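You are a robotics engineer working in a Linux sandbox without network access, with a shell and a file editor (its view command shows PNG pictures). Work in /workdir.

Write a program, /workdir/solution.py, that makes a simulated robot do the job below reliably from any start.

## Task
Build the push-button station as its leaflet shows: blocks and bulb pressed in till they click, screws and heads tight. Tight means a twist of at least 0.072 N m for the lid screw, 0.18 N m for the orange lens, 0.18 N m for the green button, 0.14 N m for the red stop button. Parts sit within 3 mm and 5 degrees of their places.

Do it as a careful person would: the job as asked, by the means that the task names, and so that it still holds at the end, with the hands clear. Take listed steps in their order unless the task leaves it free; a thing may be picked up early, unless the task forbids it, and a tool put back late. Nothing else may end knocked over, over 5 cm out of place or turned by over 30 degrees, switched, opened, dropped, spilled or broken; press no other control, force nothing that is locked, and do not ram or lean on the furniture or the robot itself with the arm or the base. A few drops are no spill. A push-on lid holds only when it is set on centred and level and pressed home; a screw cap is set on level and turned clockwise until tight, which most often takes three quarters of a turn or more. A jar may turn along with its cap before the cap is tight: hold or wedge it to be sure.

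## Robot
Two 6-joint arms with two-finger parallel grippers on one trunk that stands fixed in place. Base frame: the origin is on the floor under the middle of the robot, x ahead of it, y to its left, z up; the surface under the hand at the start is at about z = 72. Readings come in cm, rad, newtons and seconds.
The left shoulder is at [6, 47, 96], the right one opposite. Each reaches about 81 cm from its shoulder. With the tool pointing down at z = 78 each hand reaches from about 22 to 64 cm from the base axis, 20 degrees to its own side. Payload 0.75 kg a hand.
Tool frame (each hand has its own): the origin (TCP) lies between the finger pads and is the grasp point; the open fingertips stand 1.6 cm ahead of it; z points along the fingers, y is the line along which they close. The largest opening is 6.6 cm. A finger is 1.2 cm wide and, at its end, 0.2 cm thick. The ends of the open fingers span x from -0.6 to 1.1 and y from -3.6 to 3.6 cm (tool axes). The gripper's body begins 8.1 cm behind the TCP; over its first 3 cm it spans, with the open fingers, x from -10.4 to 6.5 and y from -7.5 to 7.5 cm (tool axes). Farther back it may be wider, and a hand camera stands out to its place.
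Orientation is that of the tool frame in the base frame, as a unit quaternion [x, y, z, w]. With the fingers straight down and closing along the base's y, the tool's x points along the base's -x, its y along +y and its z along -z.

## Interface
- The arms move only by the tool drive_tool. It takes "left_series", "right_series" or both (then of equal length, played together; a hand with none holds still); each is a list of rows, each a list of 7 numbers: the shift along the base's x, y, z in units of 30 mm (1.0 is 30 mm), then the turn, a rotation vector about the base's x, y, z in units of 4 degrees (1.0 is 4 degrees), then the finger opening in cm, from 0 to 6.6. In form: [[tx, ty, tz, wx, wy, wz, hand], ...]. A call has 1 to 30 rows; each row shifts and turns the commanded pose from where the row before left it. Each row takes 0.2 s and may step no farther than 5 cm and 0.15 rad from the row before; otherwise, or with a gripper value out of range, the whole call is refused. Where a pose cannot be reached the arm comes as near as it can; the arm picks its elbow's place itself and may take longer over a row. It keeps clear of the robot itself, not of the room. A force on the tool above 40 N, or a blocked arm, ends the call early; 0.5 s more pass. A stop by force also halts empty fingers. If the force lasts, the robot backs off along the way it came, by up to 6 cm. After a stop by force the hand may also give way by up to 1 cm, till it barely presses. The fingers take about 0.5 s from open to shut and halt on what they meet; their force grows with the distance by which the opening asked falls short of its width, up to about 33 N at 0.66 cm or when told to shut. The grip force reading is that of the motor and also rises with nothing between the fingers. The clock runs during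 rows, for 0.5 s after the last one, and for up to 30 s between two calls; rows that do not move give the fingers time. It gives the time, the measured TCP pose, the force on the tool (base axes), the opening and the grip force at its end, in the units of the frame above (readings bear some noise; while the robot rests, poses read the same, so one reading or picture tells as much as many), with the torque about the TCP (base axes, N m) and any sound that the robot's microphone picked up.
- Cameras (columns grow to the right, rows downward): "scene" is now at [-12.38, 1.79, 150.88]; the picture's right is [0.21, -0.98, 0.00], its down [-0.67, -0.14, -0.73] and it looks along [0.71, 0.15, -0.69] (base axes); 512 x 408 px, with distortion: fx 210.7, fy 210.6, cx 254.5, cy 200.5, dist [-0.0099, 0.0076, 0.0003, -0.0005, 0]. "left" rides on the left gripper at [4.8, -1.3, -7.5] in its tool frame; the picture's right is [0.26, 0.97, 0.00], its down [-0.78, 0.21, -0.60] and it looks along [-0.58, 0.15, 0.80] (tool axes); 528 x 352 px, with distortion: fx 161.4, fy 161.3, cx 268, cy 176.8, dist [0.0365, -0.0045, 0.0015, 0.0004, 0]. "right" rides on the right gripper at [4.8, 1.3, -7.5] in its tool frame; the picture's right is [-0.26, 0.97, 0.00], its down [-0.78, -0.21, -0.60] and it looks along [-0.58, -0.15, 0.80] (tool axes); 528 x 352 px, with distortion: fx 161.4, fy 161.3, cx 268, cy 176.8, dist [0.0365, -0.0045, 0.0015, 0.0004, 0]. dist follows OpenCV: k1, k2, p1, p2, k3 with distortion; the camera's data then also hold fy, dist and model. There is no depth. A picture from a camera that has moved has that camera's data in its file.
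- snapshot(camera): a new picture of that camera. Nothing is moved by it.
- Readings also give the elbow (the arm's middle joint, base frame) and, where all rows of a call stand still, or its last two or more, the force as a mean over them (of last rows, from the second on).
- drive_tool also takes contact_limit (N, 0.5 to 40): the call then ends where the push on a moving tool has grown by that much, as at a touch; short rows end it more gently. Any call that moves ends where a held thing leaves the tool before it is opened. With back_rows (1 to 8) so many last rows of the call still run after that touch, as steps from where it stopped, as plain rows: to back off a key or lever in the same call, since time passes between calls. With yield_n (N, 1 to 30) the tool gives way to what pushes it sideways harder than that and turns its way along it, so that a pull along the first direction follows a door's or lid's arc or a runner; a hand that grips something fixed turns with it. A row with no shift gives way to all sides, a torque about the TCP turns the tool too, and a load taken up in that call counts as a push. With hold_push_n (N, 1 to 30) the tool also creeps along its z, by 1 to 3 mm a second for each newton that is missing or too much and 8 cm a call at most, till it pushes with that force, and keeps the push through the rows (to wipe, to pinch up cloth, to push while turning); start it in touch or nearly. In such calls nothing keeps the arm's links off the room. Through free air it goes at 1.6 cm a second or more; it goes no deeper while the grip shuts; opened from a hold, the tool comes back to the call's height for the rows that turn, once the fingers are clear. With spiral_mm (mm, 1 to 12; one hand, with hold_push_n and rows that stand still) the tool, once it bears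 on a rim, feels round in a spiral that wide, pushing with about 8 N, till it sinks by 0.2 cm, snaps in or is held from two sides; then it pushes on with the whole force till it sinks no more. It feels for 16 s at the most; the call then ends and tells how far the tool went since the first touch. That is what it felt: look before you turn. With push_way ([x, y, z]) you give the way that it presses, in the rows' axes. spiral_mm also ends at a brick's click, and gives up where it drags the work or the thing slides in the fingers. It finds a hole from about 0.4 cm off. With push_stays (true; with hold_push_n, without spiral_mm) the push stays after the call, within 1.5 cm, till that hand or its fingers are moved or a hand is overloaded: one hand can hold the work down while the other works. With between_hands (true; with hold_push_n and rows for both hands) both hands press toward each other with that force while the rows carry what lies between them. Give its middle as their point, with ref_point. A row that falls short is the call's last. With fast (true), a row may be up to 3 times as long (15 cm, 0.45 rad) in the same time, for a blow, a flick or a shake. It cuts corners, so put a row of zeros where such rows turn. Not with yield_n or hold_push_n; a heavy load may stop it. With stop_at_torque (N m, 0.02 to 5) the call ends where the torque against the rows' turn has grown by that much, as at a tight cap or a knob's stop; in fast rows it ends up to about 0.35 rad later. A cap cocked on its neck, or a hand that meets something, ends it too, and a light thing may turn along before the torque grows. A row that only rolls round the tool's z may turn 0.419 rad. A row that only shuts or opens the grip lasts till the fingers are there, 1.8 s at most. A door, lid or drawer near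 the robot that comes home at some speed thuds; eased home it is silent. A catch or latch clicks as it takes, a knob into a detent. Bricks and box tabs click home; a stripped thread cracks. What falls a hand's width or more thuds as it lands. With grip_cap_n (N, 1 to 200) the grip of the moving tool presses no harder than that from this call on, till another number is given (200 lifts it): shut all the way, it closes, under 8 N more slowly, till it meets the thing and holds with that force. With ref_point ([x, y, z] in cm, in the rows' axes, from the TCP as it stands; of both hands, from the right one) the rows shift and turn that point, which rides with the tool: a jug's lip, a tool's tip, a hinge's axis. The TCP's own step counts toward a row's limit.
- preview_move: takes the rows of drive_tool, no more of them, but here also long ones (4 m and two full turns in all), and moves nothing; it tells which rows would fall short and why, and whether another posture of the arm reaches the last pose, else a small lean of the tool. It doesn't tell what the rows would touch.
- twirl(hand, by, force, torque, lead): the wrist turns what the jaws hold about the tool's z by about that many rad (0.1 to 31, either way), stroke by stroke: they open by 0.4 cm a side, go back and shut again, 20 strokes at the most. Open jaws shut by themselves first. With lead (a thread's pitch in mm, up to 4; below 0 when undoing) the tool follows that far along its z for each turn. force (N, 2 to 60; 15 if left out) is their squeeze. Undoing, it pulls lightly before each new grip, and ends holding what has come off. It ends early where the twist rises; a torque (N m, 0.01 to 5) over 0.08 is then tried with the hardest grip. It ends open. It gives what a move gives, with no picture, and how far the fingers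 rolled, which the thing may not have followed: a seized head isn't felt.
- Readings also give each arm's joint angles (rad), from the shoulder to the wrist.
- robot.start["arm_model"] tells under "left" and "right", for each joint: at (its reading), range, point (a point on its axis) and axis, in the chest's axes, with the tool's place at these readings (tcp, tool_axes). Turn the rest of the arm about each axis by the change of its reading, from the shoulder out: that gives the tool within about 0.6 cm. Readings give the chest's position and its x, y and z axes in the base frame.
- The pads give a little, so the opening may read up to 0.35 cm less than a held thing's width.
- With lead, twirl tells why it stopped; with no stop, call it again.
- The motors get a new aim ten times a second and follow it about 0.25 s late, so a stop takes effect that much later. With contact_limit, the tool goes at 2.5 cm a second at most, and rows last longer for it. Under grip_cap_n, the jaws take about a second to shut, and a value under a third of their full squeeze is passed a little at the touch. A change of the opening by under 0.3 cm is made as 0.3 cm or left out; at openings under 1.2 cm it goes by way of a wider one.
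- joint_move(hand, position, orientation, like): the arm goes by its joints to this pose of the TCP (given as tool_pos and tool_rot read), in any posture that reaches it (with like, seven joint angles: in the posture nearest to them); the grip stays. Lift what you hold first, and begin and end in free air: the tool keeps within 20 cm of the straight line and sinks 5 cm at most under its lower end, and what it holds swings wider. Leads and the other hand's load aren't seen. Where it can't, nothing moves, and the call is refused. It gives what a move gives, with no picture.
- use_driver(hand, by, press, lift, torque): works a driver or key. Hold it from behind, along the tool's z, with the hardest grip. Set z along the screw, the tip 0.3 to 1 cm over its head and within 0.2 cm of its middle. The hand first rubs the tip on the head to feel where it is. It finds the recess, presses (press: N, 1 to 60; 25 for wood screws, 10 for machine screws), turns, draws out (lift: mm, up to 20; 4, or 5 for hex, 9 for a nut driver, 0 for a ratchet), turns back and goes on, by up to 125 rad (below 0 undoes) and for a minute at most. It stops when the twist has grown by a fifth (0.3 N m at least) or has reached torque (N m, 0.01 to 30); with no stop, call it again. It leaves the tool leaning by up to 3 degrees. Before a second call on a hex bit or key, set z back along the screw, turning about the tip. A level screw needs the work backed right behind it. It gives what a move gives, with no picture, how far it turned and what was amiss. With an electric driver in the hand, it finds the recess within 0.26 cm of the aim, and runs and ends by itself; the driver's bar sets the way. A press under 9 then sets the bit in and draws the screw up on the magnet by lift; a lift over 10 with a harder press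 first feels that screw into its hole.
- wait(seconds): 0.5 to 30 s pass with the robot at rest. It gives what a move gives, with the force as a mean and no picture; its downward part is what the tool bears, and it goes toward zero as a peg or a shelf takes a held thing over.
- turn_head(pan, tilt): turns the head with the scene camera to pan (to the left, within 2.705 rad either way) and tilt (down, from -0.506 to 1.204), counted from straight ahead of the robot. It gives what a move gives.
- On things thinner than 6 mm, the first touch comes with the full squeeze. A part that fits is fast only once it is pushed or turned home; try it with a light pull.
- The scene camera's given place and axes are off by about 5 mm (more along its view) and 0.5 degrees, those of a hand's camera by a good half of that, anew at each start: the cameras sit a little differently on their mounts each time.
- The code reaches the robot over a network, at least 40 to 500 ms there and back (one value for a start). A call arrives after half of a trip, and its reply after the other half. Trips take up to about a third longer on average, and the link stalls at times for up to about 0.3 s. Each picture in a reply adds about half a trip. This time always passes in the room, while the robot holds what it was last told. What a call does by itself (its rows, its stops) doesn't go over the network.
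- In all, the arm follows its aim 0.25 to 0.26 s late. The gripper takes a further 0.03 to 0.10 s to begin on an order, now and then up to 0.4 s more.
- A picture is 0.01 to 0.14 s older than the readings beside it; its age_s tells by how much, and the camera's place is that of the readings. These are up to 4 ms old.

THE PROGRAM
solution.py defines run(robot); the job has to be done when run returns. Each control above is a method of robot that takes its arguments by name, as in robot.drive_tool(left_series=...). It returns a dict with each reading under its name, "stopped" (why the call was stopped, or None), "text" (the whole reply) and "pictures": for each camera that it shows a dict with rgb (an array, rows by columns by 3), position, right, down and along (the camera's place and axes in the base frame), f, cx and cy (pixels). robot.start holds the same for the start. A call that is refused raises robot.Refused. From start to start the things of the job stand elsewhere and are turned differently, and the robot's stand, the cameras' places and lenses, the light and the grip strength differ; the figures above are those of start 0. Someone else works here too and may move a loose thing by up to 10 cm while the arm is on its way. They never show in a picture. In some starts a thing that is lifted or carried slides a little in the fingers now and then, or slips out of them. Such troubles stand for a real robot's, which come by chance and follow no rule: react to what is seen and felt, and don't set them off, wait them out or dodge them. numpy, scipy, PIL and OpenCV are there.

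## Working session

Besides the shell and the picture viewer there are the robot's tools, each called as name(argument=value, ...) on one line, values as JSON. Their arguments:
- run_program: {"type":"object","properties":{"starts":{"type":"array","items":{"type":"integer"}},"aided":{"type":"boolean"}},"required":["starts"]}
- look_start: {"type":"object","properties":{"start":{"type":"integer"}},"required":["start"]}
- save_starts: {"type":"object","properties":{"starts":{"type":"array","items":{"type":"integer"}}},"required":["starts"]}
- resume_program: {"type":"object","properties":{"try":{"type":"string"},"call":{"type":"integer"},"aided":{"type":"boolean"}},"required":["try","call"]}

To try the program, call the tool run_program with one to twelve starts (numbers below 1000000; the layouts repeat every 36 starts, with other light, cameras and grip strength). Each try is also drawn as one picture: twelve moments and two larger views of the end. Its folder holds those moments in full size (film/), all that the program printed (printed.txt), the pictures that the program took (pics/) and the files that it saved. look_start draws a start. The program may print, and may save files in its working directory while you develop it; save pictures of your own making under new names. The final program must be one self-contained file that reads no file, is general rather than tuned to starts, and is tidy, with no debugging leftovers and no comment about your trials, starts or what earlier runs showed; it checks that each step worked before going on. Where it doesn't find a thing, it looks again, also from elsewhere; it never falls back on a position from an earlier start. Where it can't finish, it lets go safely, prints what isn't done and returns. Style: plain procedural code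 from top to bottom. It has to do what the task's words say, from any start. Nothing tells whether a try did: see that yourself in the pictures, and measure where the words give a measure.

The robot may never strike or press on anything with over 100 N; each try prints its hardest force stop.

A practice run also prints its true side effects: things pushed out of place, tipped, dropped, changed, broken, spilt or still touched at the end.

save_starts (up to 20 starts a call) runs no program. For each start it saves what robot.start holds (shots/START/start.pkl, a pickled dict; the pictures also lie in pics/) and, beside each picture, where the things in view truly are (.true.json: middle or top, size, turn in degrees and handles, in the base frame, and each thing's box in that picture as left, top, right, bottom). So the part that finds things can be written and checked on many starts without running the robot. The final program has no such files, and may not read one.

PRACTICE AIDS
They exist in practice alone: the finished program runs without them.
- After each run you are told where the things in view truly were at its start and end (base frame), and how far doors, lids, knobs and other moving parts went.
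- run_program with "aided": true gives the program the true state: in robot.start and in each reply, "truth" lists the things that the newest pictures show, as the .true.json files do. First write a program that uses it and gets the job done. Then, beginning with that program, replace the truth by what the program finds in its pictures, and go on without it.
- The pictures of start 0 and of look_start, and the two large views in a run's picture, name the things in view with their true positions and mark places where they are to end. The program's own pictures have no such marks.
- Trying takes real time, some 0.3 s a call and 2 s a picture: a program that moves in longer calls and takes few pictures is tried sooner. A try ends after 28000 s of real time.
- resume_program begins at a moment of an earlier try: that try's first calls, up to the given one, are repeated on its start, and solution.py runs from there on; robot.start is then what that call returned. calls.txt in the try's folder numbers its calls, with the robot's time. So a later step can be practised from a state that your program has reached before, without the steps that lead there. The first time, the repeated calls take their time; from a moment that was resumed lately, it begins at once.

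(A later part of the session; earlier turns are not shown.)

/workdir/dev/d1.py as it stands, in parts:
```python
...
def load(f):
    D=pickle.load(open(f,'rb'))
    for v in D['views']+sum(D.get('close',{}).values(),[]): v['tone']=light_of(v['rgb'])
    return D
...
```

```bash
cd /workdir && cat src/45_room.py src/50_survey.py
```

```text
# ---------------------------------------------------------------- what stands in the way
# A relief is a map of the highest thing over each spot of the bench.

MAP_CORNER, MAP_STEP, MAP_SIZE = np.array([10.0, -70.0]), 0.2, (450, 700)
BODY_POINTS = np.array([(x, y, -8.1) for x in np.linspace(-10.4, 6.5, 7) for y in np.linspace(-7.5, 7.5, 6)]
                       + [(x, y, -20) for x in (-5, 5) for y in (-4, 4)])


def finger_points(gap):
    return np.array([(x, side * (gap / 2 + y), 1.6 - back)
                     for back in (0, 0.3, 0.6, 1, 1.5, 2.1, 2.8, 3.6, 4.6, 6.2) for side in (1, -1)
                     for x in np.linspace(-0.17 - 0.36 * back, 0.81 + 0.28 * back, 3)
                     for y in (0.1 * back, min(0.22 + 0.43 * back, 2.8))])


def solids_about(cell, without=()):
    """The solids of the robot's deck and of everything that is known to lie on the bench."""
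    shapes = {"board": FIXTURES, "case": CASE}
    return [(apply(T, corners), planes @ inverse(T)) for name, T in cell["poses"].items() if name not in without
            for corners, planes in (shapes.get(name) or PARTS[name]["shape"])["solids"]] + DECK["solids"]


def widened(heights, radius):
    return cv2.dilate(heights, cv2.getStructuringElement(cv2.MORPH_ELLIPSE, (2 * round(radius / MAP_STEP) + 1,) * 2))


def relief(cell, without=()):
    """The relief as it is ("fine"), and with a margin and the leaflet's stand ("wide")."""
    fine = np.full(MAP_SIZE, TABLE, np.float32)
    for corners, _ in sorted(solids_about(cell, without), key=lambda solid: solid[0][:, 2].max()):
        outline = cv2.convexHull(((corners[:, 1::-1] - MAP_CORNER[::-1]) / MAP_STEP * 16).astype(np.int32))
        cv2.fillConvexPoly(fine, outline, corners[:, 2].max(), shift=4)
    wide = widened(fine, 1.6)
    if "board" in cell["poses"]:
        planes = moved(LEAFLET, cell["poses"]["board"])["solids"][0][1]
        a, b, c, d = planes[planes[:, 0].argmin()]
        x, y = (np.indices(MAP_SIZE, np.float32).T * MAP_STEP + MAP_CORNER).T
        wide = np.maximum(wide, np.minimum(-(a * x + b * y + d) / c, 99) * (np.abs(y - cell["poses"]["board"][1, 3] + 3) < 30))
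    return {"fine": fine, "wide": wide}


def height_at(heights, points):
    cells = np.rint((points[..., :2] - MAP_CORNER) / MAP_STEP).astype(int)
    return heights[cells[..., 0].clip(0, MAP_SIZE[0] - 1), cells[..., 1].clip(0, MAP_SIZE[1] - 1)]


def clearance(heights, T, points):
    """How high above a relief the lowest of some points is, for one pose of them or for many."""
    placed = points @ np.swapaxes(T[..., :3, :3], -1, -2) + T[..., None, :3, 3]
    return (placed[..., 2] - height_at(heights, placed)).min(-1)


def travel(cell, arm, T, opening=None):
    """Takes the tool to T by its joints, lifting it and what it holds over all that lies on the way."""
    if not arm["synced"]:
        synchronise(cell, arm)
    start, end = arm["q"], readings_for(arm, T)
    path = np.linspace(start, end, int((np.abs(end - start) / (0.06, 0.06, 0.1, 0.14, 0.12, 0.14)).max()) + 2)
    cloud = [finger_points(arm["gap"]), BODY_POINTS] + ([] if opening is None else [finger_points(opening)])
    if arm["holds"]:
        cloud.append(apply(arm["in hand"], PARTS[arm["holds"]]["shape"]["edges"][::4, :3]))
    room, tools = relief(cell)["wide"], np.array([tool_pose(arm, q) for q in path])
    lifts = np.pad((1.5 - clearance(room, tools, np.vstack(cloud))).clip(0, 15), 1)
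    lifts = np.max([lifts[:-2], lifts[1:-1], lifts[2:]], axis=0)
    lifts = np.minimum(np.maximum.accumulate(lifts), np.maximum.accumulate(lifts[::-1])[::-1])
    path[:, 1] -= lifts / np.linalg.norm((tools[:, :3, 3] - shoulder(arm["hand"]))[:, :2], axis=1)
    follow(cell, arm, [*path, end], opening)
# ---------------------------------------------------------------- survey and calibration

def pointing(hand, place, tilt, swing=0.0, roll=0.0):
    """A tool pose whose fingers lean by tilt, away from the shoulder and then swung aside (degrees)."""
    x, y = (np.asarray(place) - shoulder(hand))[:2]
    swing = radians(swing) * SIDE[hand]
    return pose(rot_z(atan2(y, x) + swing) @ rot_y(-radians(tilt)) @ DOWN @ rot_z(swing + radians(roll) * SIDE[hand]), place)


def viewpoint(cell, arm, spot, ahead, tilt=0.0, swing=0.0, roll=0.0):
    """A tool pose that points at a spot from a distance; it leans or stands back as far as reach and room ask."""
    room, cloud = relief(cell)["wide"], np.vstack([finger_points(6.6), BODY_POINTS])
    for _ in range(60):
        T = pointing(arm["hand"], spot, tilt, swing, roll) @ shift(-ahead * Z)
        q = readings_for(arm, T)
        if q[2] < 0.6 or q[1] > 1.15:
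            tilt, swing, ahead = min(tilt + 3, 50), 0.9 * swing, ahead + (tilt == 50)
        elif clearance(room, T, cloud) < 1.5:
            ahead += 1
        else:
            break
    return T


def park(cell, arm):
    T = pointing(arm["hand"], (38, 46 * SIDE[arm["hand"]], 100), 10)
    if np.linalg.norm(difference(T, tool_pose(arm))[:3]) > 6:
        travel(cell, arm, T)


def make_way(cell, arm):
    """Parks the other arm."""
    park(cell, next(other for other in cell["arms"].values() if other is not arm))


def find_station(cell):
    """Rough places of the board and the case, from the head's camera."""
    for tilt in (0.9, 1.05, 0.75):
        take_readings(cell, cell["robot"].turn_head(pan=0.0, tilt=tilt))
        view = view_of(cell["robot"].snapshot(camera="scene")["pictures"]["scene"])
        xs, ys = np.meshgrid(np.arange(15, 85, 0.5), np.arange(-45, 45, 0.5), indexing="ij")
        ground = sample(view["rgb"].astype(np.float32), project(view, np.stack([xs, ys, 0 * xs + 74.5], -1))[0]) + 8
        warmth = np.log(ground[..., 0] / ground[..., 2]).clip(0.15, 0.5)
        guesses = []
        for yaw in np.radians(np.arange(-30, 31, 10)):
            grid = np.abs(np.stack(np.meshgrid(*[np.arange(-16, 16.1, 0.5)] * 2, indexing="ij"), -1) @ rot_z(yaw)[:2, :2])
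            inside, around = (grid < (5.5, 11.5)).all(-1), (grid < (8, 14.5)).all(-1)
            around &= ~inside
            score = cv2.filter2D(warmth, -1, (around / around.sum() - inside / inside.sum()).astype(np.float32))
            guesses.append((score.max(), standing(xs.flat[score.argmax()], ys.flat[score.argmax()], BOARD_TOP, yaw)))
        case = max(guesses, key=lambda guess: guess[0])[1]
        case, case_found, _ = fit([view], CASE, case, lying_near(case, 1, 5), (4, 3, 2))
        board = case @ shift(-4 * X)
        board, board_found, _ = fit([view], BOARD, board, lying_near(board, 2, 5), (8, 4, 2))
        if case_found > 0.3 and board_found > 0.3:
            cell["poses"].update({"board": board, "case": case})
            return
    raise Setback("the case was not found")


def lying_near(T, shift_sd, turn_sd):
    return near_pose(T, (shift_sd, shift_sd, 0.01), (0.05, 0.05, turn_sd))


def survey_poses(cell, arm):
    """Poses from which a hand sees its side of the bench."""
    side, board = SIDE[arm["hand"]], cell["poses"]["board"]
    stops = [(-12, 38, 20, 0, 0, 0), (2, 40, 20, 0, 0, 60), (15, 35, 20, 10, 0, -20), (15, 20, 19, 10, 0, -30),
             (13, 4, 19, 20, 0, -40), (0, 20, 19, 0, 0, 40), (-13, 20, 19, 0, 0, -30), (-13, 2, 19, 0, 0, -50)]
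    return [viewpoint(cell, arm, apply(board, (x, y * side, 0)), *rest) for x, y, *rest in stops]


def calibration_poses(cell, arm):
    """Poses from which a hand sees the case, with its wrist bent and rolled in many ways."""
    side, case = SIDE[arm["hand"]], cell["poses"]["case"]
    stops = [(-7, -4, 11, 35, -60, -60), (-7, 8, 9, 0, 0, -150), (3, 7, 10, 35, 70, -70), (5, -4, 10, 40, 0, 0),
             (-1, 1, 10, 20, 0, 80), (-12, 14, 10, -20, 0, 150)]
    return [viewpoint(cell, arm, apply(case, (x, y * side, 4)), *rest) for x, y, *rest in stops]


def close_poses(cell, arm, spot, without=()):
    """Poses from which a hand sees a spot from near by and from three sides, as free from other things as can be."""
    others, choices = solids_about(cell, without), []
    for turn in (0, 45, -45, 90, -90):
        poses = [viewpoint(cell, arm, spot, 6, tilt, swing - turn, turn - swing) for tilt, swing in ((15, 70), (0, 0), (15, -70))]
        eyes = [(T @ MOUNT[arm["hand"]])[:3, 3] for T in poses]
        choices.append((sum(hidden(eye, spot + np.array([X, -X, Y, -Y]), others).sum() for eye in eyes), poses))
        if not choices[-1][0]:
            break
    return min(choices, key=lambda choice: choice[0])[1]


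def look_from(cell, arm, poses):
    make_way(cell, arm)
    views = []
    for T in poses:
        travel(cell, arm, T, 6.6)
        views.append(photograph(cell, arm))
    return views


def camera_offset(hand, views):
    """How the camera sits on its mount, from the outline of the open fingers in the mean of several pictures."""
    view = {**views[0], "tone": np.mean([v["tone"] for v in views], axis=0), "camera": MOUNT[hand], "solids": []}
    outline = moved({**fingers(view["gap"]), "solids": []}, inverse(MOUNT[hand]))
    starts = [shift((x, y, z)) @ MOUNT[hand] for x in (-0.3, 0.3) for y in (-0.3, 0.3) for z in (-0.7, 0, 0.7)]
    fits = [fit([view], outline, T, near_pose(MOUNT[hand], 0.5, 0.2), (24, 12, 5, 2)) for T in starts]
    T = max(fits, key=lambda result: result[1])[0]
    return difference(MOUNT[hand] @ inverse(T) @ MOUNT[hand], MOUNT[hand])


def locate_camera(view, scene):
    """The pose of a camera that may be some degrees off, from the edges of the scene; and the share found."""
    camera = view["camera"]
    seen = moved(scene, inverse(camera))
    turns = [(0, 0, 0), (1, 1, 1), (1, -1, -1), (-1, 1, -1), (-1, -1, 1)]
    fits = [fit([view], seen, camera @ pose(rot(0.04 * np.array(turn))), near_pose(camera, 1, 5), (14, 8, 4, 2))
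            for turn in turns]
    T, found, _ = max(fits, key=lambda result: result[1])
    return camera @ inverse(T) @ camera, found


def camera_slopes(view, errors):
    """How the camera of a view is nudged by each of its arm's errors."""
    here = camera_at(view["hand"], errors, view["q"])
    return np.stack([difference(camera_at(view["hand"], errors + 1e-5 * axis, view["q"]), here) / 1e-5
                     for axis in np.eye(17)], axis=1)


def calibrate(cell, arm, views):
    """Finds an arm's errors from its pictures of the board and the case."""
    hand, poses = arm["hand"], cell["poses"]
    expected, spread = np.r_[np.zeros(11), camera_offset(hand, views)], np.r_[ERROR_SPREAD[:11], [1e-4] * 6]
    scene = join(moved(BOARD, poses["board"]), moved(CASE, poses["case"]))
    located = [(view, *locate_camera(place_view(view, expected), scene)) for view in views]
    trust = 1 / np.r_[[0.15] * 3, [0.006] * 3]
    slopes = np.array([camera_slopes(view, expected) * trust[:, None] for view in views])
    misses = np.array([difference(camera, view["camera"]) * trust for view, camera, _ in located])
    weights = quality = np.array([found ** 4 for _, _, found in located]) / 0.6 ** 4
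    for _ in range(8):
        normal = np.einsum("n,nij,nik->jk", weights, slopes, slopes) + np.diag(spread ** -2.0)
        change = np.linalg.solve(normal, np.einsum("n,nij,ni->j", weights, slopes, misses))
        weights = quality / (1 + ((misses - slopes @ change) ** 2).mean(1))
    arm["errors"] = expected + change


def adjust_together(cell, views):
    """Refines both arms' errors and the places of board and case on all edges. Returns the share found."""
    spread = np.r_[ERROR_SPREAD[:11], ERROR_SPREAD[:11], [0.7, 0.7, 0.01] * 2]
    columns = {"left": slice(0, 11), "right": slice(11, 22), "board": slice(22, 25), "case": slice(25, 28)}
    arms, poses = cell["arms"], cell["poses"]
    for reach in (5, 3, 2, 2):
        evidence = []
        for view in views:
            errors = arms[view["hand"]]["errors"]
            by_errors = camera_slopes(place_view(view, errors), errors)[:, :11]
            for name, shape in (("board", BOARD), ("case", CASE)):
                slopes, *rest = edge_evidence(view, shape, poses[name], reach)
                lever = np.cross(poses[name][:3, 3] - view["camera"][:3, 3], slopes[:, :3])
                wide = np.zeros((len(slopes), len(spread)))
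                wide[:, columns[view["hand"]]] = -np.c_[slopes[:, :3], slopes[:, 3:] + lever] @ by_errors
                wide[:, columns[name]] = slopes[:, [0, 1, 5]]
                evidence.append((wide, *rest))
        known = np.r_[arms["left"]["errors"][:11], arms["right"]["errors"][:11], np.zeros(6)] / spread
        step, found, _ = best_step(evidence, 3 * known, np.diag(3 / spread), reach)
        for hand, arm in arms.items():
            arm["errors"][:11] += step[columns[hand]]
        for name in ("board", "case"):
            poses[name] = nudge(poses[name], np.insert(step[columns[name]], 2, [0, 0, 0]))
    for view in views:
        place_view(view, arms[view["hand"]]["errors"])
    return found


def get_bearings(cell):
    """Finds the station and calibrates both arms. Returns the pictures of the bench that were taken for it."""
    for arm in cell["arms"].values():
        park(cell, arm)
    for _ in range(3):
        find_station(cell)
        views = []
        for arm in cell["arms"].values():
            own = look_from(cell, arm, survey_poses(cell, arm) + calibration_poses(cell, arm))
            calibrate(cell, arm, own)
            park(cell, arm)
            views += own
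        if adjust_together(cell, views) > 0.5:
            return views
    raise Setback("the arms could not be calibrated")
```

```bash
cd /workdir && cat src/60_finding.py src/70_planning.py
```

```text
# ---------------------------------------------------------------- finding loose parts
# A colour is log(red / green), log(blue / green) and log(brightness), each taken against the board's wood
# in the same light; then the spread of these three.

COLOURS = {"wood": (0, 0, -0.05, 0.04, 0.06, 0.35), "mat": (-0.24, 0.3, -0.06, 0.05, 0.06, 0.13),
           "white": (-0.2, 0.31, 0.35, 0.05, 0.06, 0.2), "black": (-0.19, 0.3, -0.95, 0.07, 0.09, 0.3),
           "red": (0.85, 0.22, -0.8, 0.22, 0.1, 0.5), "green": (-0.9, -0.18, 0.1, 0.2, 0.15, 0.5),
           "orange": (0.36, -0.5, -0.2, 0.08, 0.3, 0.5), "yellow": (0, -0.85, 0.1, 0.05, 0.3, 0.5),
           "cream": (-0.13, -0.05, 0.15, 0.035, 0.06, 0.3)}
PATCH, OUTLINE, RECOGNISED = 72, 44, 0.28


def on_bench(cell, points):
    local = apply(inverse(cell["poses"]["board"]), points)
    return (local[..., 0] > -19) & (local[..., 0] < 30) & (np.abs(local[..., 1] - 2) < 53)


def tints(cell, view):
    """For each colour, how likely each pixel of a view is to show it (0 to 255)."""
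    if "tints" in view:
        return view["tints"]
    red, green, blue = np.log(cv2.GaussianBlur(view["rgb"].astype(np.float32), (0, 0), 0.6) + 10).transpose(2, 0, 1)
    features = np.array([red - green, blue - green, green])
    coarse = features[:, 2::4, 2::4].copy()
    ground = on_level(view, np.indices(coarse.shape[1:]).reshape(2, -1).T[:, ::-1] * 4 + 2, BOARD_TOP)
    local = np.abs(apply(inverse(cell["poses"]["board"]), ground)).reshape(*coarse.shape[1:], 3)
    on_board = (local < (16.2, 36.7, 1)).all(-1)
    fixed = solids_about(cell, PARTS) + moved(LEAFLET, cell["poses"]["board"])["solids"]
    covered = hidden(view["camera"][:3, 3], ground, view["solids"] + fixed, 0).reshape(on_board.shape)
    bare = on_bench(cell, ground).reshape(on_board.shape) & ~covered
    coarse[:2, ~on_board] -= np.float32(COLOURS["mat"][:2])[:, None]
    cast = np.median(coarse[:2, bare | (bare.sum() < 100)], axis=1)[:, None, None]
    weight = np.float32(bare & (np.abs(coarse[:2] - cast).sum(0) < 0.15)) + 1e-4
    for _ in range(2):
        shade = cv2.GaussianBlur(coarse[2] * weight, (0, 0), 4) / cv2.GaussianBlur(weight, (0, 0), 4)
        weight /= 1 + ((coarse[2] - shade) / 0.12) ** 2
    features[:2] -= cast
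    features[2] -= cv2.resize(shade, green.shape[::-1])
    odds = {}
    for colour, numbers in COLOURS.items():
        mean, spread = np.float32(numbers).reshape(2, 3, 1, 1)
        odds[colour] = (1 + (((features - mean) / spread) ** 2).sum(0) / 6) ** -5 / np.sqrt(spread.prod())
    odds["mat"] *= cv2.resize(np.float32(1.01 - on_board), green.shape[::-1])
    total = sum(odds.values())
    odds["steel"] = odds["white"] + odds["black"]
    view["tints"] = {colour: np.uint8(255 * (1.5 * part / total - 0.3).clip(0, 1)) for colour, part in odds.items()}
    view["tints"]["open"] = cv2.resize(cv2.erode(np.uint8(255 * ~covered), None), green.shape[::-1])
    return view["tints"]


def clear_views(views, spot, others, count):
    """The nearest views that have a free sight of a spot."""
    probes = spot + 1.2 * np.array([X, -X, Y, -Y, 0.5 * Z])
    rated = []
    for view in views:
        eye = view["camera"][:3, 3]
        seen = (in_picture(view, *project(view, probes)) & ~hidden(eye, probes, view["solids"] + others)).mean()
        if seen > 0.5:
            rated.append((np.linalg.norm(eye - spot) / seen ** 2, view))
    return [view for _, view in sorted(rated, key=lambda entry: entry[0])[:count]]


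def patch_of(cell, view, part, spot, others):
    """The part's colours in a view, on a square that faces the camera around a spot."""
    eye = view["camera"][:3, 3]
    along = unit(spot - eye)
    right = unit(np.cross(view["camera"][:3, 1], along))
    axes, step = np.array([right, np.cross(along, right), along]), part["radius"] / 17
    points = spot + (np.indices((PATCH, PATCH)).reshape(2, -1).T[:, ::-1] - PATCH / 2) * step @ axes[:2]
    pixels, depth = project(view, points.reshape(PATCH, PATCH, 3))
    own, grey = (sample(tints(cell, view)[colour], pixels) / np.float32(255) for colour in (part["colour"], "steel"))
    ground = eye + (points - eye) * ((BOARD_TOP + 0.02 - eye[2]) / np.minimum(points[:, 2:] - eye[2], -0.1))
    known = on_bench(cell, ground) & ~hidden(eye, ground, view["solids"] + others, 0)
    known = known.reshape(PATCH, PATCH) & in_picture(view, pixels, depth, 1)
    layers = np.dstack([np.maximum(own, 0.35 * grey), np.maximum(grey, 0.35 * own), 1 - own]) * known[..., None]
    return {"eye": eye, "axes": axes, "spot": spot, "scale": np.linalg.norm(spot - eye) / step, "layers": layers,
            "coloured": (known * own).sum()}


def in_patch(patch, points):
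    local = (points - patch["eye"]) @ patch["axes"].T
    return local[..., :2] / local[..., 2:] * patch["scale"]


def silhouettes(patch, part, poses):
    """For each pose, where a patch would show the part's colour, and where its other materials."""
    drawn = np.zeros((len(poses), OUTLINE, OUTLINE, 2), np.float32)
    placed = [corners @ poses[:, :3, :3].transpose(0, 2, 1) + poses[:, None, :3, 3] for corners, _ in part["paint"]]
    polygons = [np.int32((0.97 * in_patch(patch, corners) + OUTLINE / 2) * 16) for corners in placed]
    for k, order in enumerate(np.argsort([-corners.mean(1) @ patch["axes"][2] for corners in placed], axis=0).T):
        for j in order:
            cv2.fillConvexPoly(drawn[k], cv2.convexHull(polygons[j][k]), (1, 0) if part["paint"][j][1] else (0, 1), shift=4)
    return drawn


def overlap(patches, part, poses, shifts):
    """How well the part's outline covers its colours (0 to 1), at each pose moved by each shift."""
    common, either = 0, 30
    for patch in patches:
        corners = np.rint(in_patch(patch, patch["spot"] + shifts) + (PATCH - OUTLINE) / 2).clip(0, PATCH - OUTLINE)
        windows = np.array([patch["layers"][y:y + OUTLINE, x:x + OUTLINE] for x, y in corners.astype(int)])
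        drawn = silhouettes(patch, part, poses)
        common += np.tensordot(drawn, windows[..., :2], ((1, 2, 3),) * 2)
        either += np.tensordot(drawn[..., 0] + drawn[..., 1], windows[..., 2], ((1, 2),) * 2) + patch["coloured"]
    return common / either


def upright(up):
    """The least rotation that turns a direction upward."""
    return rot(unit(np.cross(up, Z) + 1e-9 * Y) * acos(np.clip(up[2], -1, 1)))


def resting(part, R, spot, level):
    """The pose of a part that is turned by R, with its middle over a spot and its lowest point at a level."""
    x, y = spot[:2] - (R @ part["middle"])[:2]
    return pose(R, (x, y, level - (part["corners"] @ R[2]).min()))


def ways_to_lie(cell, part, spot):
    """Poses in which a part may lie near a spot: on the board, on the mat or across the step between them."""
    board = cell["poses"]["board"]
    local = apply(inverse(board), spot)[:2]
    beyond = np.abs(local) - (16.5, 37)
    edge = np.cross(Z, board[:3, beyond.argmax()]) * np.sign(local[beyond.argmax()])
    grounds = [(0, BOARD_TOP)] * int(beyond.max() < 1.5) + [(0, TABLE)] * int(beyond.max() > 0)
    grounds += [(radians(14), TABLE), (radians(28), TABLE)] * int(-1 < beyond.max() < 3)
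    in_holder = part["shape"] is SCREW and np.linalg.norm(SCREW_HOLES[:, :2] - local, axis=1).min() < 1
    return [resting(part, rot(tilt * edge) @ rot_z(2 * pi * k / 24) @ upright(up), spot, level)
            for tilt, level in grounds for up in ([Z] if in_holder else part["rests"])
            for k in range(24 // part["turns"] if abs(up[2]) == 1 else 24)]


def at_rest(part, T):
    """T made level, if it is near to a way of resting on level ground."""
    up = part["rests"][(part["rests"] @ T[2, :3]).argmax()]
    R = upright(T[:3, :3] @ up) @ T[:3, :3]
    return pose(R, apply(T, part["middle"]) - R @ part["middle"]) if up @ T[2, :3] > cos(radians(4)) else T


def recognise(cell, views, name, spot):
    """The pose near a spot that best fits a part, and its score (0 to 1)."""
    part, others = PARTS[name], solids_about(cell, [name])
    views = clear_views(views, spot, others, 3)
    if not views:
        return None, 0
    patches = [patch_of(cell, view, part, spot, others) for view in views]
    poses = np.array(ways_to_lie(cell, part, spot))
    shifts = np.array(list(product(range(-7, 8), range(-7, 8), [0]))) * part["radius"] / 10
    scores = overlap(patches, part, poses, shifts)
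    results, tried = [(None, 0)], []
    for k in np.argsort(-scores.max(1))[:40]:
        T = shift(shifts[scores[k].argmax()]) @ poses[k]
        fresh = all(np.linalg.norm(difference(T, other)[3:]) > 0.4 for other in tried)
        if len(tried) < 4 and scores[k].max() > max(0.25, scores.max() - 0.1) and fresh:
            tried.append(T)
            prior = near_pose(T, 0.2 + part["radius"] / 20, 8)
            T, found, _ = fit(views, part["shape"], T, prior, (int(3 + part["radius"]), 4, 2, 2), others)
            results.append((at_rest(part, T), overlap(patches, part, T[None], np.zeros((1, 3)))[0, 0] * found ** 0.5))
    return max(results, key=lambda result: result[1])


def likely_spots(cell, views, name, count):
    """The spots of the bench at which the views agree most on a part's colour."""
    part, board = PARTS[name], cell["poses"]["board"]
    plan = np.stack(np.meshgrid(np.arange(-18.5, 29, 0.5), np.arange(-50, 55, 0.5), [0], indexing="ij"), -1)[:, :, 0]
    plan[..., 2] = part["lying height"] - (BOARD_TOP - TABLE) * (np.abs(plan) > (17.5, 38, 1)).any(-1)
    points = apply(board, plan)
    votes, weights = 0, 0.3
    for view in views:
        pixels, depth = project(view, points)
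        weight = (25 / np.linalg.norm(points - view["camera"][:3, 3], axis=-1).clip(22)) ** 3
        weight *= in_picture(view, pixels, depth) * sample(tints(cell, view)["open"], pixels) / 255
        votes, weights = votes + weight * sample(tints(cell, view)[part["colour"]], pixels) / 255, weights + weight
    size = 0.6 * np.ptp(part["corners"][:, :2], axis=0).mean()
    agreement = cv2.GaussianBlur(votes / weights, (0, 0), size) - 1.5 * cv2.GaussianBlur(votes / weights, (0, 0), 2.5 * size)
    spots = []
    for _ in range(count):
        spots.append(points.reshape(-1, 3)[agreement.argmax()])
        agreement[np.linalg.norm(points - spots[-1], axis=-1) < max(3, size)] = -1
    return spots




def edges_found(views, shape, T, others=()):
    """The share of a shape's edges that show where they would be at T."""
    return fit(views, shape, T, near_pose(T, 0.03, 0.3), (2,), others)[1]


def note_part(cell, views, name, T):
    """Keeps the pose of a part. The lid's ends are alike but for its ribs."""
    if name == "lid":
        T = max((T, T @ pose(rot_z(pi))), key=lambda turned: edges_found(views, join(RIBS, {**LID, "edges": LID["edges"][:0]}), turned))
    cell["poses"][name] = T


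def search(cell, views, names):
    """Looks for parts all over the views. Returns, for each, the spots where it might be."""
    spots = {}
    for name in sorted(names, key=lambda name: (name.endswith("plate"), -PARTS[name]["radius"])):
        cell["poses"].pop(name, None)
        taken = [middle_of(cell, other) for other in PARTS if other in cell["poses"]]
        holes = list(apply(cell["poses"]["board"], SCREW_HOLES)) if name.endswith("screw") else []
        spots[name] = [spot for spot in holes + likely_spots(cell, views, name, 6)
                       if all(np.linalg.norm((spot - other)[:2]) > 1.8 for other in taken)]
        best = (None, 0)
        for spot in spots[name]:
            if best[1] < 0.55:
                best = max(best, recognise(cell, views, name, spot), key=lambda result: result[1])
        if best[1] > RECOGNISED:
            note_part(cell, views, name, best[0])
    return spots


def middle_of(cell, name):
    return apply(cell["poses"][name], PARTS[name]["middle"])


def nearest_arm(cell, spot):
    return cell["arms"]["left" if spot[1] > 0 else "right"]


def inspect(cell, name, spot):
    """Takes a close look at a spot. Returns whether the part is there."""
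    arm = nearest_arm(cell, spot)
    views = look_from(cell, arm, close_poses(cell, arm, spot, [name]))
    T, score = recognise(cell, views, name, spot)
    cell["poses"].pop(name, None)
    if score > RECOGNISED:
        note_part(cell, views, name, T)
    return name in cell["poses"]


def locate(cell, name):
    """Measures where a loose part lies. If it is not where it was, the whole bench is searched anew."""
    if name in cell["poses"] and inspect(cell, name, middle_of(cell, name)):
        return
    views = [view for arm in cell["arms"].values() for view in look_from(cell, arm, survey_poses(cell, arm))]
    loose = [other for other in PARTS if other not in cell["fitted"]]
    for other in loose:
        cell["poses"].pop(other, None)
    spots = search(cell, views, loose)[name][:3]
    if not any(inspect(cell, name, spot) for spot in ([middle_of(cell, name)] if name in cell["poses"] else []) + spots):
        raise Setback(f"the {name} was not found")
# ---------------------------------------------------------------- planning grips and regrips

def grips_of(part):
    """Every way to hold a part: the tool's poses in the part's frame, the widths gripped and the costs."""
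    grips = []
    for middle, axis, width, cost in part["grips"]:
        points = finger_points(width + 0.15)
        for turn, flip, bite in product(np.radians(range(0, 360, 10)), (1, -1), (0.5, 0.28)):
            along = rot(turn * axis) @ -Z
            R = np.c_[np.cross(flip * axis, along), flip * axis, along]
            G = pose(R, middle - R @ (PAD_X, 0, FINGER_TIP - bite))
            placed = apply(G, points)
            if not any(((placed @ planes[:, :3].T + planes[:, 3]).max(1) < 0).any() for _, planes in part["shape"]["solids"]):
                grips.append((G, width, cost + 1.5 * (0.5 - bite)))
    return [np.array(column) for column in zip(*grips)]


def alike(part, T):
    """The poses in which a part looks as it does at T, as far as they matter for gripping it."""
    turns = part["turns"]
    if turns == ROUND and abs(T[2, 2]) < 0.75:
        T, turns = T @ pose(rot_z(atan2(T[2, 1], T[2, 0]))), 2
    return [T @ pose(rot_z(2 * pi * k / turns)) for k in range(turns)]


def posture_cost(q):
    """High where the arm is near its limits or nearly straight in the elbow or the wrist."""
    within = ((q > JOINT_LOW + 0.1) & (q < JOINT_HIGH - (0.1, 0.02, 0.1, 0.1, 0.1, 0.1))).all(-1)
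    within &= (q[..., 2] > 0.5) & (np.abs(q[..., 3]) < 2) & (q[..., 4] > 0.22)
    return np.where(within, 6 * (1.05 - q[..., 2]).clip(0) ** 2 + 3 * (0.75 - q[..., 4]).clip(0) ** 2
                    + 0.01 * q[..., 5] ** 2, np.inf)


def holding_costs(arm, room, poses, grips):
    """For each pose of a part and each grip, how awkward it is to take the part or to let it go."""
    tools, widths, _ = grips
    heights = np.einsum("pi,gij->pgj", poses[:, 2, :3], tools[:, :3, :3])
    costs = np.full(heights.shape[:2], np.inf)
    for width in np.unique(widths):
        p, g = np.nonzero((heights[..., 2] < -0.45) & (np.abs(heights[..., 1]) < 0.6) & (widths == width))
        T = poses[p] @ tools[g]
        cost = posture_cost(readings_for(arm, T)) + 0.4 * np.arccos(-T[:, 2, 2].clip(-1, 1)) ** 2 + 2 * T[:, 2, 1] ** 2
        p, g, T, cost = (column[np.isfinite(cost)] for column in (p, g, T, cost))
        tight = clearance(room["fine"], T, np.vstack([finger_points(width + 0.1), finger_points(width + 0.6)]))
        spread = clearance(room["fine"], T, finger_points(width + 1.5))
        body = clearance(room["wide"], T, BODY_POINTS)
        cost += 4 * (0.15 - tight).clip(0) + 0.3 * (spread < 0) + 0.7 * (1 - body).clip(0) ** 2
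        costs[p, g] = np.where((tight > 0) & (body > -1.5), cost, np.inf)
    return costs


def free_spots(cell, room, radius):
    """Bare spots of the board on which a part can be put down: one handy for each arm and two between them."""
    bare = np.uint8(np.abs(room["fine"] - BOARD_TOP) < 0.05)
    space = cv2.distanceTransform(bare, cv2.DIST_L2, 5)[::5, ::5] * MAP_STEP
    points = np.dstack([*(np.indices(space.shape) * 5 * MAP_STEP + MAP_CORNER[:, None, None]), 0 * space + BOARD_TOP])
    left, right = (np.linalg.norm((points - shoulder(hand))[..., :2], axis=-1) for hand in SIDE)
    cramped = 4 * (radius + 3.5 - space).clip(0) + 1000 * (space < radius + 0.7)
    spots = []
    for cost in (np.abs(left - 44), np.abs(right - 44), 2 * np.maximum(left, right), 2 * np.maximum(left, right)):
        if cramped.min() < 1000:
            spots.append(points.reshape(-1, 3)[(cost + cramped + 0.05 * np.abs(points[..., 1])).argmin()])
            cramped = cramped + 1000 * (np.linalg.norm(points - spots[-1], axis=-1) < 5)
    return spots


def plan(cell, name, goals):
    """The first move of the easiest way to bring a part to one of the goal poses, with regrips where needed."""
    part, room = PARTS[name], relief(cell, [name])
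    grips = grips_of(part)
    places = [(cell["poses"][name], np.inf)] + [(T, 0) for T in goals]
    for spot, (k, up) in product(free_spots(cell, room, part["radius"]), enumerate(part["rests"][:part["steady"]])):
        yaws = range(24 // part["turns"] if abs(up[2]) == 1 else 24)
        places += [(resting(part, rot_z(2 * pi * yaw / 24) @ upright(up), spot, BOARD_TOP), 1.5 + 0.3 * k) for yaw in yaws]
    owner, poses = map(np.array, zip(*[(k, T) for k, (place, _) in enumerate(places) for T in alike(part, place)]))
    arms, final = list(cell["arms"].values()), (owner > 0) & (owner <= len(goals))
    costs = np.array([holding_costs(arm, room, poses, grips) for arm in arms]) * (1 + final[:, None])
    tolls, remaining = np.array([toll for _, toll in places])[owner], np.where(final, 0, np.inf)
    for _ in range(4):
        leaving = costs + remaining[:, None]
        taking = costs + leaving.min(1, keepdims=True) + grips[2]
        best = np.minimum.reduceat(taking.min((0, 2)), np.searchsorted(owner, range(len(places))))
        remaining = np.where(final, 0, best[owner] + tolls)
    if not np.isfinite(best[0]):
        raise Setback(f"there is no way to take the {name} to its place")
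    first = taking[:, owner == 0]
    hand, start, grip = np.unravel_index(first.argmin(), first.shape)
    end = leaving[hand, :, grip].argmin()
    return {"arm": arms[hand], "from": poses[start], "to": poses[end], "final": final[end], "grip": grips[0][grip],
            "width": grips[1][grip], "cost": best[0]}
```

```bash
cd /workdir && cat solution.py dev/base.py dev/devrun.py dev/d1.py dev/d3.py; ls runs shots | head -90; ls runs/016_start2 runs/016_start2/film
```

```text
import sys; sys.path.insert(0,'/workdir/dev')
from devrun import *
def run(robot):
    robot=Spy(robot)
    cell={"robot":robot,"arms":{h:new_arm(h) for h in SIDE},"poses":{},"clicks":0}
    take_readings(cell,robot.start)
    views=[slim(v) for v in get_bearings(cell)]; truth=dict(robot.truth); close={}
    todo=[(n,np.array(t['centre'])) for n,t in truth.items() if not any(k in n for k in('board','case','leaflet','screwdriver'))]
    for h,arm in cell['arms'].items():
        for n,c in sorted(todo,key=lambda x:x[1][0]):
            if (c[1]>0)==(h=='left'): close[n]=[slim(v) for v in look_from(cell,arm,close_poses(cell,arm,c))]
        park(cell,arm)
    pickle.dump(dict(views=views,close=close,poses=cell['poses'],arms=cell['arms'],truth=truth),open('survey.pkl','wb'))
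import glob,os,sys,pickle,time,json
os.environ.setdefault('OPENBLAS_NUM_THREADS','1')
for _f in sorted(glob.glob(os.environ.get('SRC','/workdir/src')+'/*.py')): exec(compile(open(_f).read(),_f,'exec'))
np.set_printoptions(precision=3,suppress=True,linewidth=200)
def rawview(pic):
    rgb=pic['rgb'].astype(np.float32)
    return dict(rgb=rgb,tone=cv2.GaussianBlur(255*(rgb/255)**2.2,(0,0),0.5),lens=np.array([[pic['f'],0,pic['cx']],[0,pic['fy'],pic['cy']],[0,0,1.]]),dist=np.array(pic['dist'],float),
        camera=pose(Rotation.from_matrix(np.c_[pic['right'],pic['down'],pic['along']]).as_matrix(),pic['position']),solids=[])
def draw(view,items,sc=2,crop=None,text='',flip=True,gamma=0.75):
    "items: (shape,T[,colour[,others]]); crop: (point3d, half)"
    im=(255*(np.clip(view['rgb'][...,::-1],0,255)/255.)**gamma).astype(np.uint8)
    o=np.zeros(2)
    if crop is not None:
        c=project(view,crop[0])[0] if len(crop[0])==3 else np.array(crop[0]); hw=np.ones(2,int)*crop[1]
        o=np.round(c-hw); im=cv2.warpAffine(im,np.float32([[1,0,-o[0]],[0,1,-o[1]]]),tuple(int(k) for k in 2*hw))
    im=cv2.resize(im,None,fx=sc,fy=sc,interpolation=cv2.INTER_CUBIC)
    for it in items:
        sh,T=it[:2]; col=it[2] if len(it)>2 else (255,255,0)
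        e=sh['edges'][visible_edges(view,sh,T,it[3] if len(it)>3 else ())]
        if not len(e): continue
        for u in project(view,apply(T,e[:,:3]))[0]:
            u=((u-o)+0.5)*sc-0.5
            cv2.circle(im,(int(round(u[0]*8)),int(round(u[1]*8))),5 if sc<3 else 8,col,-1,cv2.LINE_AA,3)
    if flip and view['rgb'].shape[0]==352: im=im[::-1,::-1].copy()
    for k,t in enumerate(text.split('\n')): cv2.putText(im,t,(4,14+14*k),0,0.45,(0,255,255),1)
    return im
def grid(ims,cols,out='/workdir/v/a.png'):
    H=max(i.shape[0] for i in ims);W=max(i.shape[1] for i in ims);R=(len(ims)+cols-1)//cols
    o=np.zeros((R*H,cols*W,3),np.uint8)
    for k,i in enumerate(ims): o[k//cols*H:k//cols*H+i.shape[0],k%cols*W:k%cols*W+i.shape[1]]=i
    cv2.imwrite(out,o)
"dev harness: logs calls, keeps views"
from base import *
class Spy:
    def __init__(s,robot): s._r=robot; s.Refused=robot.Refused; s.start=robot.start; s.truth={}; s.f=open('trace.txt','w'); s.n=0; s.clock=0; s.note(robot.start)
    def note(s,r):
        for t in r.get('truth',[]): s.truth[t['name']+(str(round(t['centre'][1])) if t['name']=='lid screw' else '')]=t
        s.clock=r.get('clock',s.clock)
    def __getattr__(s,name):
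        def call(**kw):
            r=getattr(s._r,name)(**kw); s.n+=1; s.note(r)
            notes=[l for l in r['text'].split('\n') if l and not l.startswith(('clock','left_','right_','chest','head pan','left joints','right joints','taken','truth'))]
            if notes or r.get('stopped'): s.log('NOTE',name,r.get('stopped'),notes)
            return r
        return call
    def log(s,*a): print(f'[{s.n} {s.clock:.0f}s]',*a,file=s.f,flush=True)
def slim(v): return {k:x for k,x in v.items() if k not in('tone','tints','open')}
from base import *
TN={'lid':'station lid','green switch block':0,'green button':0,'red switch block':0,'red stop button':0,'red plate':'red legend plate','orange lens':0,'white lamp block':0,'white plate':'white legend plate','black plate':'black legend plate','bulb':'pilot bulb'}
def load(f):
    D=pickle.load(open(f,'rb'))
    for v in D['views']+sum(D.get('close',{}).values(),[]): v['tone']=light_of(v['rgb'])
    return D
if __name__=='__main__':
  ims=[]
  for s in sys.argv[1:]:
    D=load(f'/workdir/runs/016_start{s}/survey.pkl'); cell={'poses':dict(D['poses'])}; t0=time.process_time()
    for n,tn in TN.items():
        c=np.array(D['truth'][tn or n]['centre']); out=[]; best=(None,0)
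        for spot in likely_spots(cell,D['views'],n,4):
            r=recognise(cell,D['views'],n,spot); best=max(best,r,key=lambda r:r[1]); out.append('%.2f%s'%(r[1],'*' if np.linalg.norm(spot-c)<(5 if n=='lid' else 2.5) else ' '))
        if best[1]>.3: cell['poses'][n]=best[0]
        off=np.r_[(D['poses']['case'][:3,3]-D['truth']['station case']['centre'])[:2],0]
        vs=D['close'][tn or n]; T,sc=recognise(cell,vs,n,c+off)
        err=lambda T:np.linalg.norm((apply(T,PARTS[n]['middle'])-c-off)[:2]) if T is not None else 99
        t=[float(o[:4]) for o in out if '*' in o]+[0]; f=[float(o[:4]) for o in out if '*' not in o]+[0]
        print('%s %.2f/%.2f#%d %.1f|%.2f %.1f;'%(''.join(w[0] for w in n.split())+n[-1],max(t),max(f),(['*' in o for o in out]+[True]).index(True),err(best[0]),sc,err(T)),end=' ')
        ims.append(cv2.resize(draw(vs[0],[(PARTS[n]['shape'],T)] if sc else [],sc=2,crop=(c+off,36*(1+2*(n=='lid')))),(144,144),interpolation=cv2.INTER_AREA))
    print('cpu',time.process_time()-t0)
  grid(ims,11)
from d1 import *
for s in sys.argv[1:]:
    D=load(f'/workdir/runs/016_start{s}/survey.pkl'); cell={'poses':dict(D['poses']),'arms':D['arms'],'fitted':{}}; t0=time.process_time()
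    search(cell,D['views'],list(PARTS)); T=cell['poses']['lid']; R=join(RIBS,{**LID,'edges':LID['edges'][:0]})
    print(s,'missing',[n for n in PARTS if n not in cell['poses']],'lid',round(degrees(yaw_of(T))),D['truth']['station lid']['yaw']+90,[round(edges_found(D['close']['station lid'],R,t),2) for t in (T,T@pose(rot_z(pi)))],'cpu %.1f'%(time.process_time()-t0)); t0=time.process_time()
    for n,p in PARTS.items():
        goal=cell['poses']['case']@shift(p['place'])
        if n in cell['poses']:
          try:
            m=plan(cell,n,[shift(.7*Z*('screw' in n))@goal]); tl=lambda P:degrees(acos(-(P@m['grip'])[2,2].clip(-1,1)))
            print('%s %s%s %.1f %d>%d;'%(''.join(w[0] for w in n.split())+n[-1],m['arm']['hand'][0],'!' if m['final'] else '',m['cost'],tl(m['from']),tl(m['to'])),end=' ')
          except Setback: print(n,'NOPLAN;',end=' ')
        cell['poses'][n]=goal
    print('cpu %.1f'%(time.process_time()-t0))
runs:
003_start7
004_start7
005_start7
006_start2
006_start7
006_start8
007_start10
007_start13
007_start20
007_start3
008_start13
008_start7
009_start7
010_start0
010_start14
010_start2
010_start24
010_start28
010_start5
011_start5
012_start5
013_start5
014_start5
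014_start7
015_start5
016_start13
016_start2
016_start24
016_start32
016_start5
016_start7

shots:
0
1
10
11
12
13
14
15
16
17
18
19
2
20
21
22
23
24
25
26
27
28
29
3
30
31
32
33
34
35
36
37
38
39
4
5
6
7
8
9
runs/016_start2:
calls.txt
film
film.png
pics
printed.txt
solution.py
survey.pkl
trace.txt

runs/016_start2/film:
00_0s.png
01_11s.png
02_26s.png
03_46s.png
04_69s.png
05_89s.png
06_121s.png
07_149s.png
08_187s.png
09_225s.png
10_274s.png
11_307s.png
```

View /workdir/start0/pics/000_scene.png

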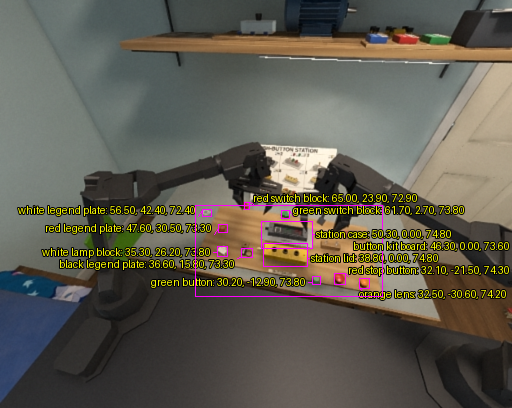

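```bash
cd /workdir/dev && python -c "
from d1 import *
D=load('/workdir/runs/016_start2/survey.pkl')
for n,t in D['truth'].items(): print(n,{k:v for k,v in t.items() if k not in('name','box')})
"; cat ../runs/016_start2/printed.txt | head -20; head -20 ../runs/016_start2/calls.txt; wc -l ../runs/016_start2/calls.txt
```

```text
station lid {'centre': [33.8, 5.0, 74.8], 'size': [17.6, 5.8, 3.9], 'yaw': -90.0, 'tilt': 0, 'foot_top_z': [72.9, 76.8]}
white legend plate {'centre': [47.4, 46.8, 72.4], 'size': [3.1, 4.5, 0.9], 'yaw': -68.0, 'tilt': 0, 'foot_top_z': [72.0, 72.9]}
black legend plate {'centre': [26.3, 13.9, 73.3], 'size': [3.1, 4.5, 0.9], 'yaw': 34.0, 'tilt': 0, 'foot_top_z': [72.9, 73.8]}
red legend plate {'centre': [54.6, 42.7, 73.3], 'size': [3.1, 4.5, 0.9], 'yaw': -164.0, 'tilt': 23, 'foot_top_z': [72.0, 74.5]}
white lamp block {'centre': [37.3, 43.7, 73.4], 'size': [1.8, 3.8, 3.3], 'yaw': 76.0, 'tilt': 90, 'foot_top_z': [72.0, 74.8]}
green switch block {'centre': [55.4, 19.2, 73.8], 'size': [1.8, 3.8, 3.8], 'yaw': 148.0, 'tilt': 90, 'foot_top_z': [72.9, 74.7]}
red switch block {'centre': [56.2, 0.9, 73.8], 'size': [1.8, 3.8, 3.8], 'yaw': -17.0, 'tilt': 90, 'foot_top_z': [72.9, 74.7]}
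pilot bulb {'centre': [31.7, 31.2, 73.5], 'size': [1.2, 1.2, 2.6], 'yaw': -47.0, 'tilt': 90, 'foot_top_z': [72.9, 74.1]}
lid screw-12 {'centre': [42.3, -11.8, 74.9], 'size': [0.9, 0.9, 4.0], 'yaw': -90.0, 'tilt': 0, 'foot_top_z': [72.9, 76.9]}
lid screw-16 {'centre': [42.3, -16.2, 74.9], 'size': [0.9, 0.9, 4.0], 'yaw': -90.0, 'tilt': 0, 'foot_top_z': [72.9, 76.9]}
orange lens {'centre': [27.2, -21.3, 74.2], 'size': [3.0, 3.0, 2.7], 'yaw': -169.0, 'tilt': 0, 'foot_top_z': [72.9, 75.6]}
green button {'centre': [37.0, -36.8, 72.9], 'size': [3.0, 3.0, 1.8], 'yaw': -167.0, 'tilt': 180, 'foot_top_z': [72.0, 73.8]}
red stop button {'centre': [28.5, -12.3, 74.3], 'size': [3.8, 3.8, 2.9], 'yaw': 45.0, 'tilt': 0, 'foot_top_z': [72.9, 75.8]}
red screwdriver {'centre': [50.3, -19.5, 74.4], 'size': [20.4, 3.4, 3.1], 'yaw': 90.0, 'tilt': 0, 'foot_top_z': [72.9, 76.0], 'handles': [[50.3, -25.1, 74.4]]}
button kit board {'centre': [41.3, 5.0, 73.6], 'size': [74.0, 33.0, 3.3], 'yaw': -90.0, 'tilt': 0, 'foot_top_z': [72.0, 75.3]}
station case {'centre': [45.3, 5.0, 74.8], 'size': [23.0, 11.0, 3.9], 'yaw': -90.0, 'tilt': 0, 'foot_top_z': [72.9, 76.8]}
button station leaflet {'centre': [74.9, 16.5, 85.3], 'size': [42.0, 19.3, 26.5], 'yaw': -102.0, 'tilt': 0, 'foot_top_z': [72.0, 98.5]}
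1 0.8 s joint_move
2 4.8 s drive_tool
3 5.6 s joint_move
4 9.6 s drive_tool
5 10.7 s turn_head
6 10.8 s snapshot
7 13.0 s drive_tool
8 13.1 s snapshot
9 15.8 s drive_tool
10 15.8 s snapshot
11 18.9 s drive_tool
12 19.0 s snapshot
13 21.1 s drive_tool
14 21.1 s snapshot
15 23.2 s drive_tool
16 23.3 s snapshot
17 26.4 s drive_tool
18 26.4 s snapshot
19 29.3 s drive_tool
20 29.4 s snapshot
147 ../runs/016_start2/calls.txt
```

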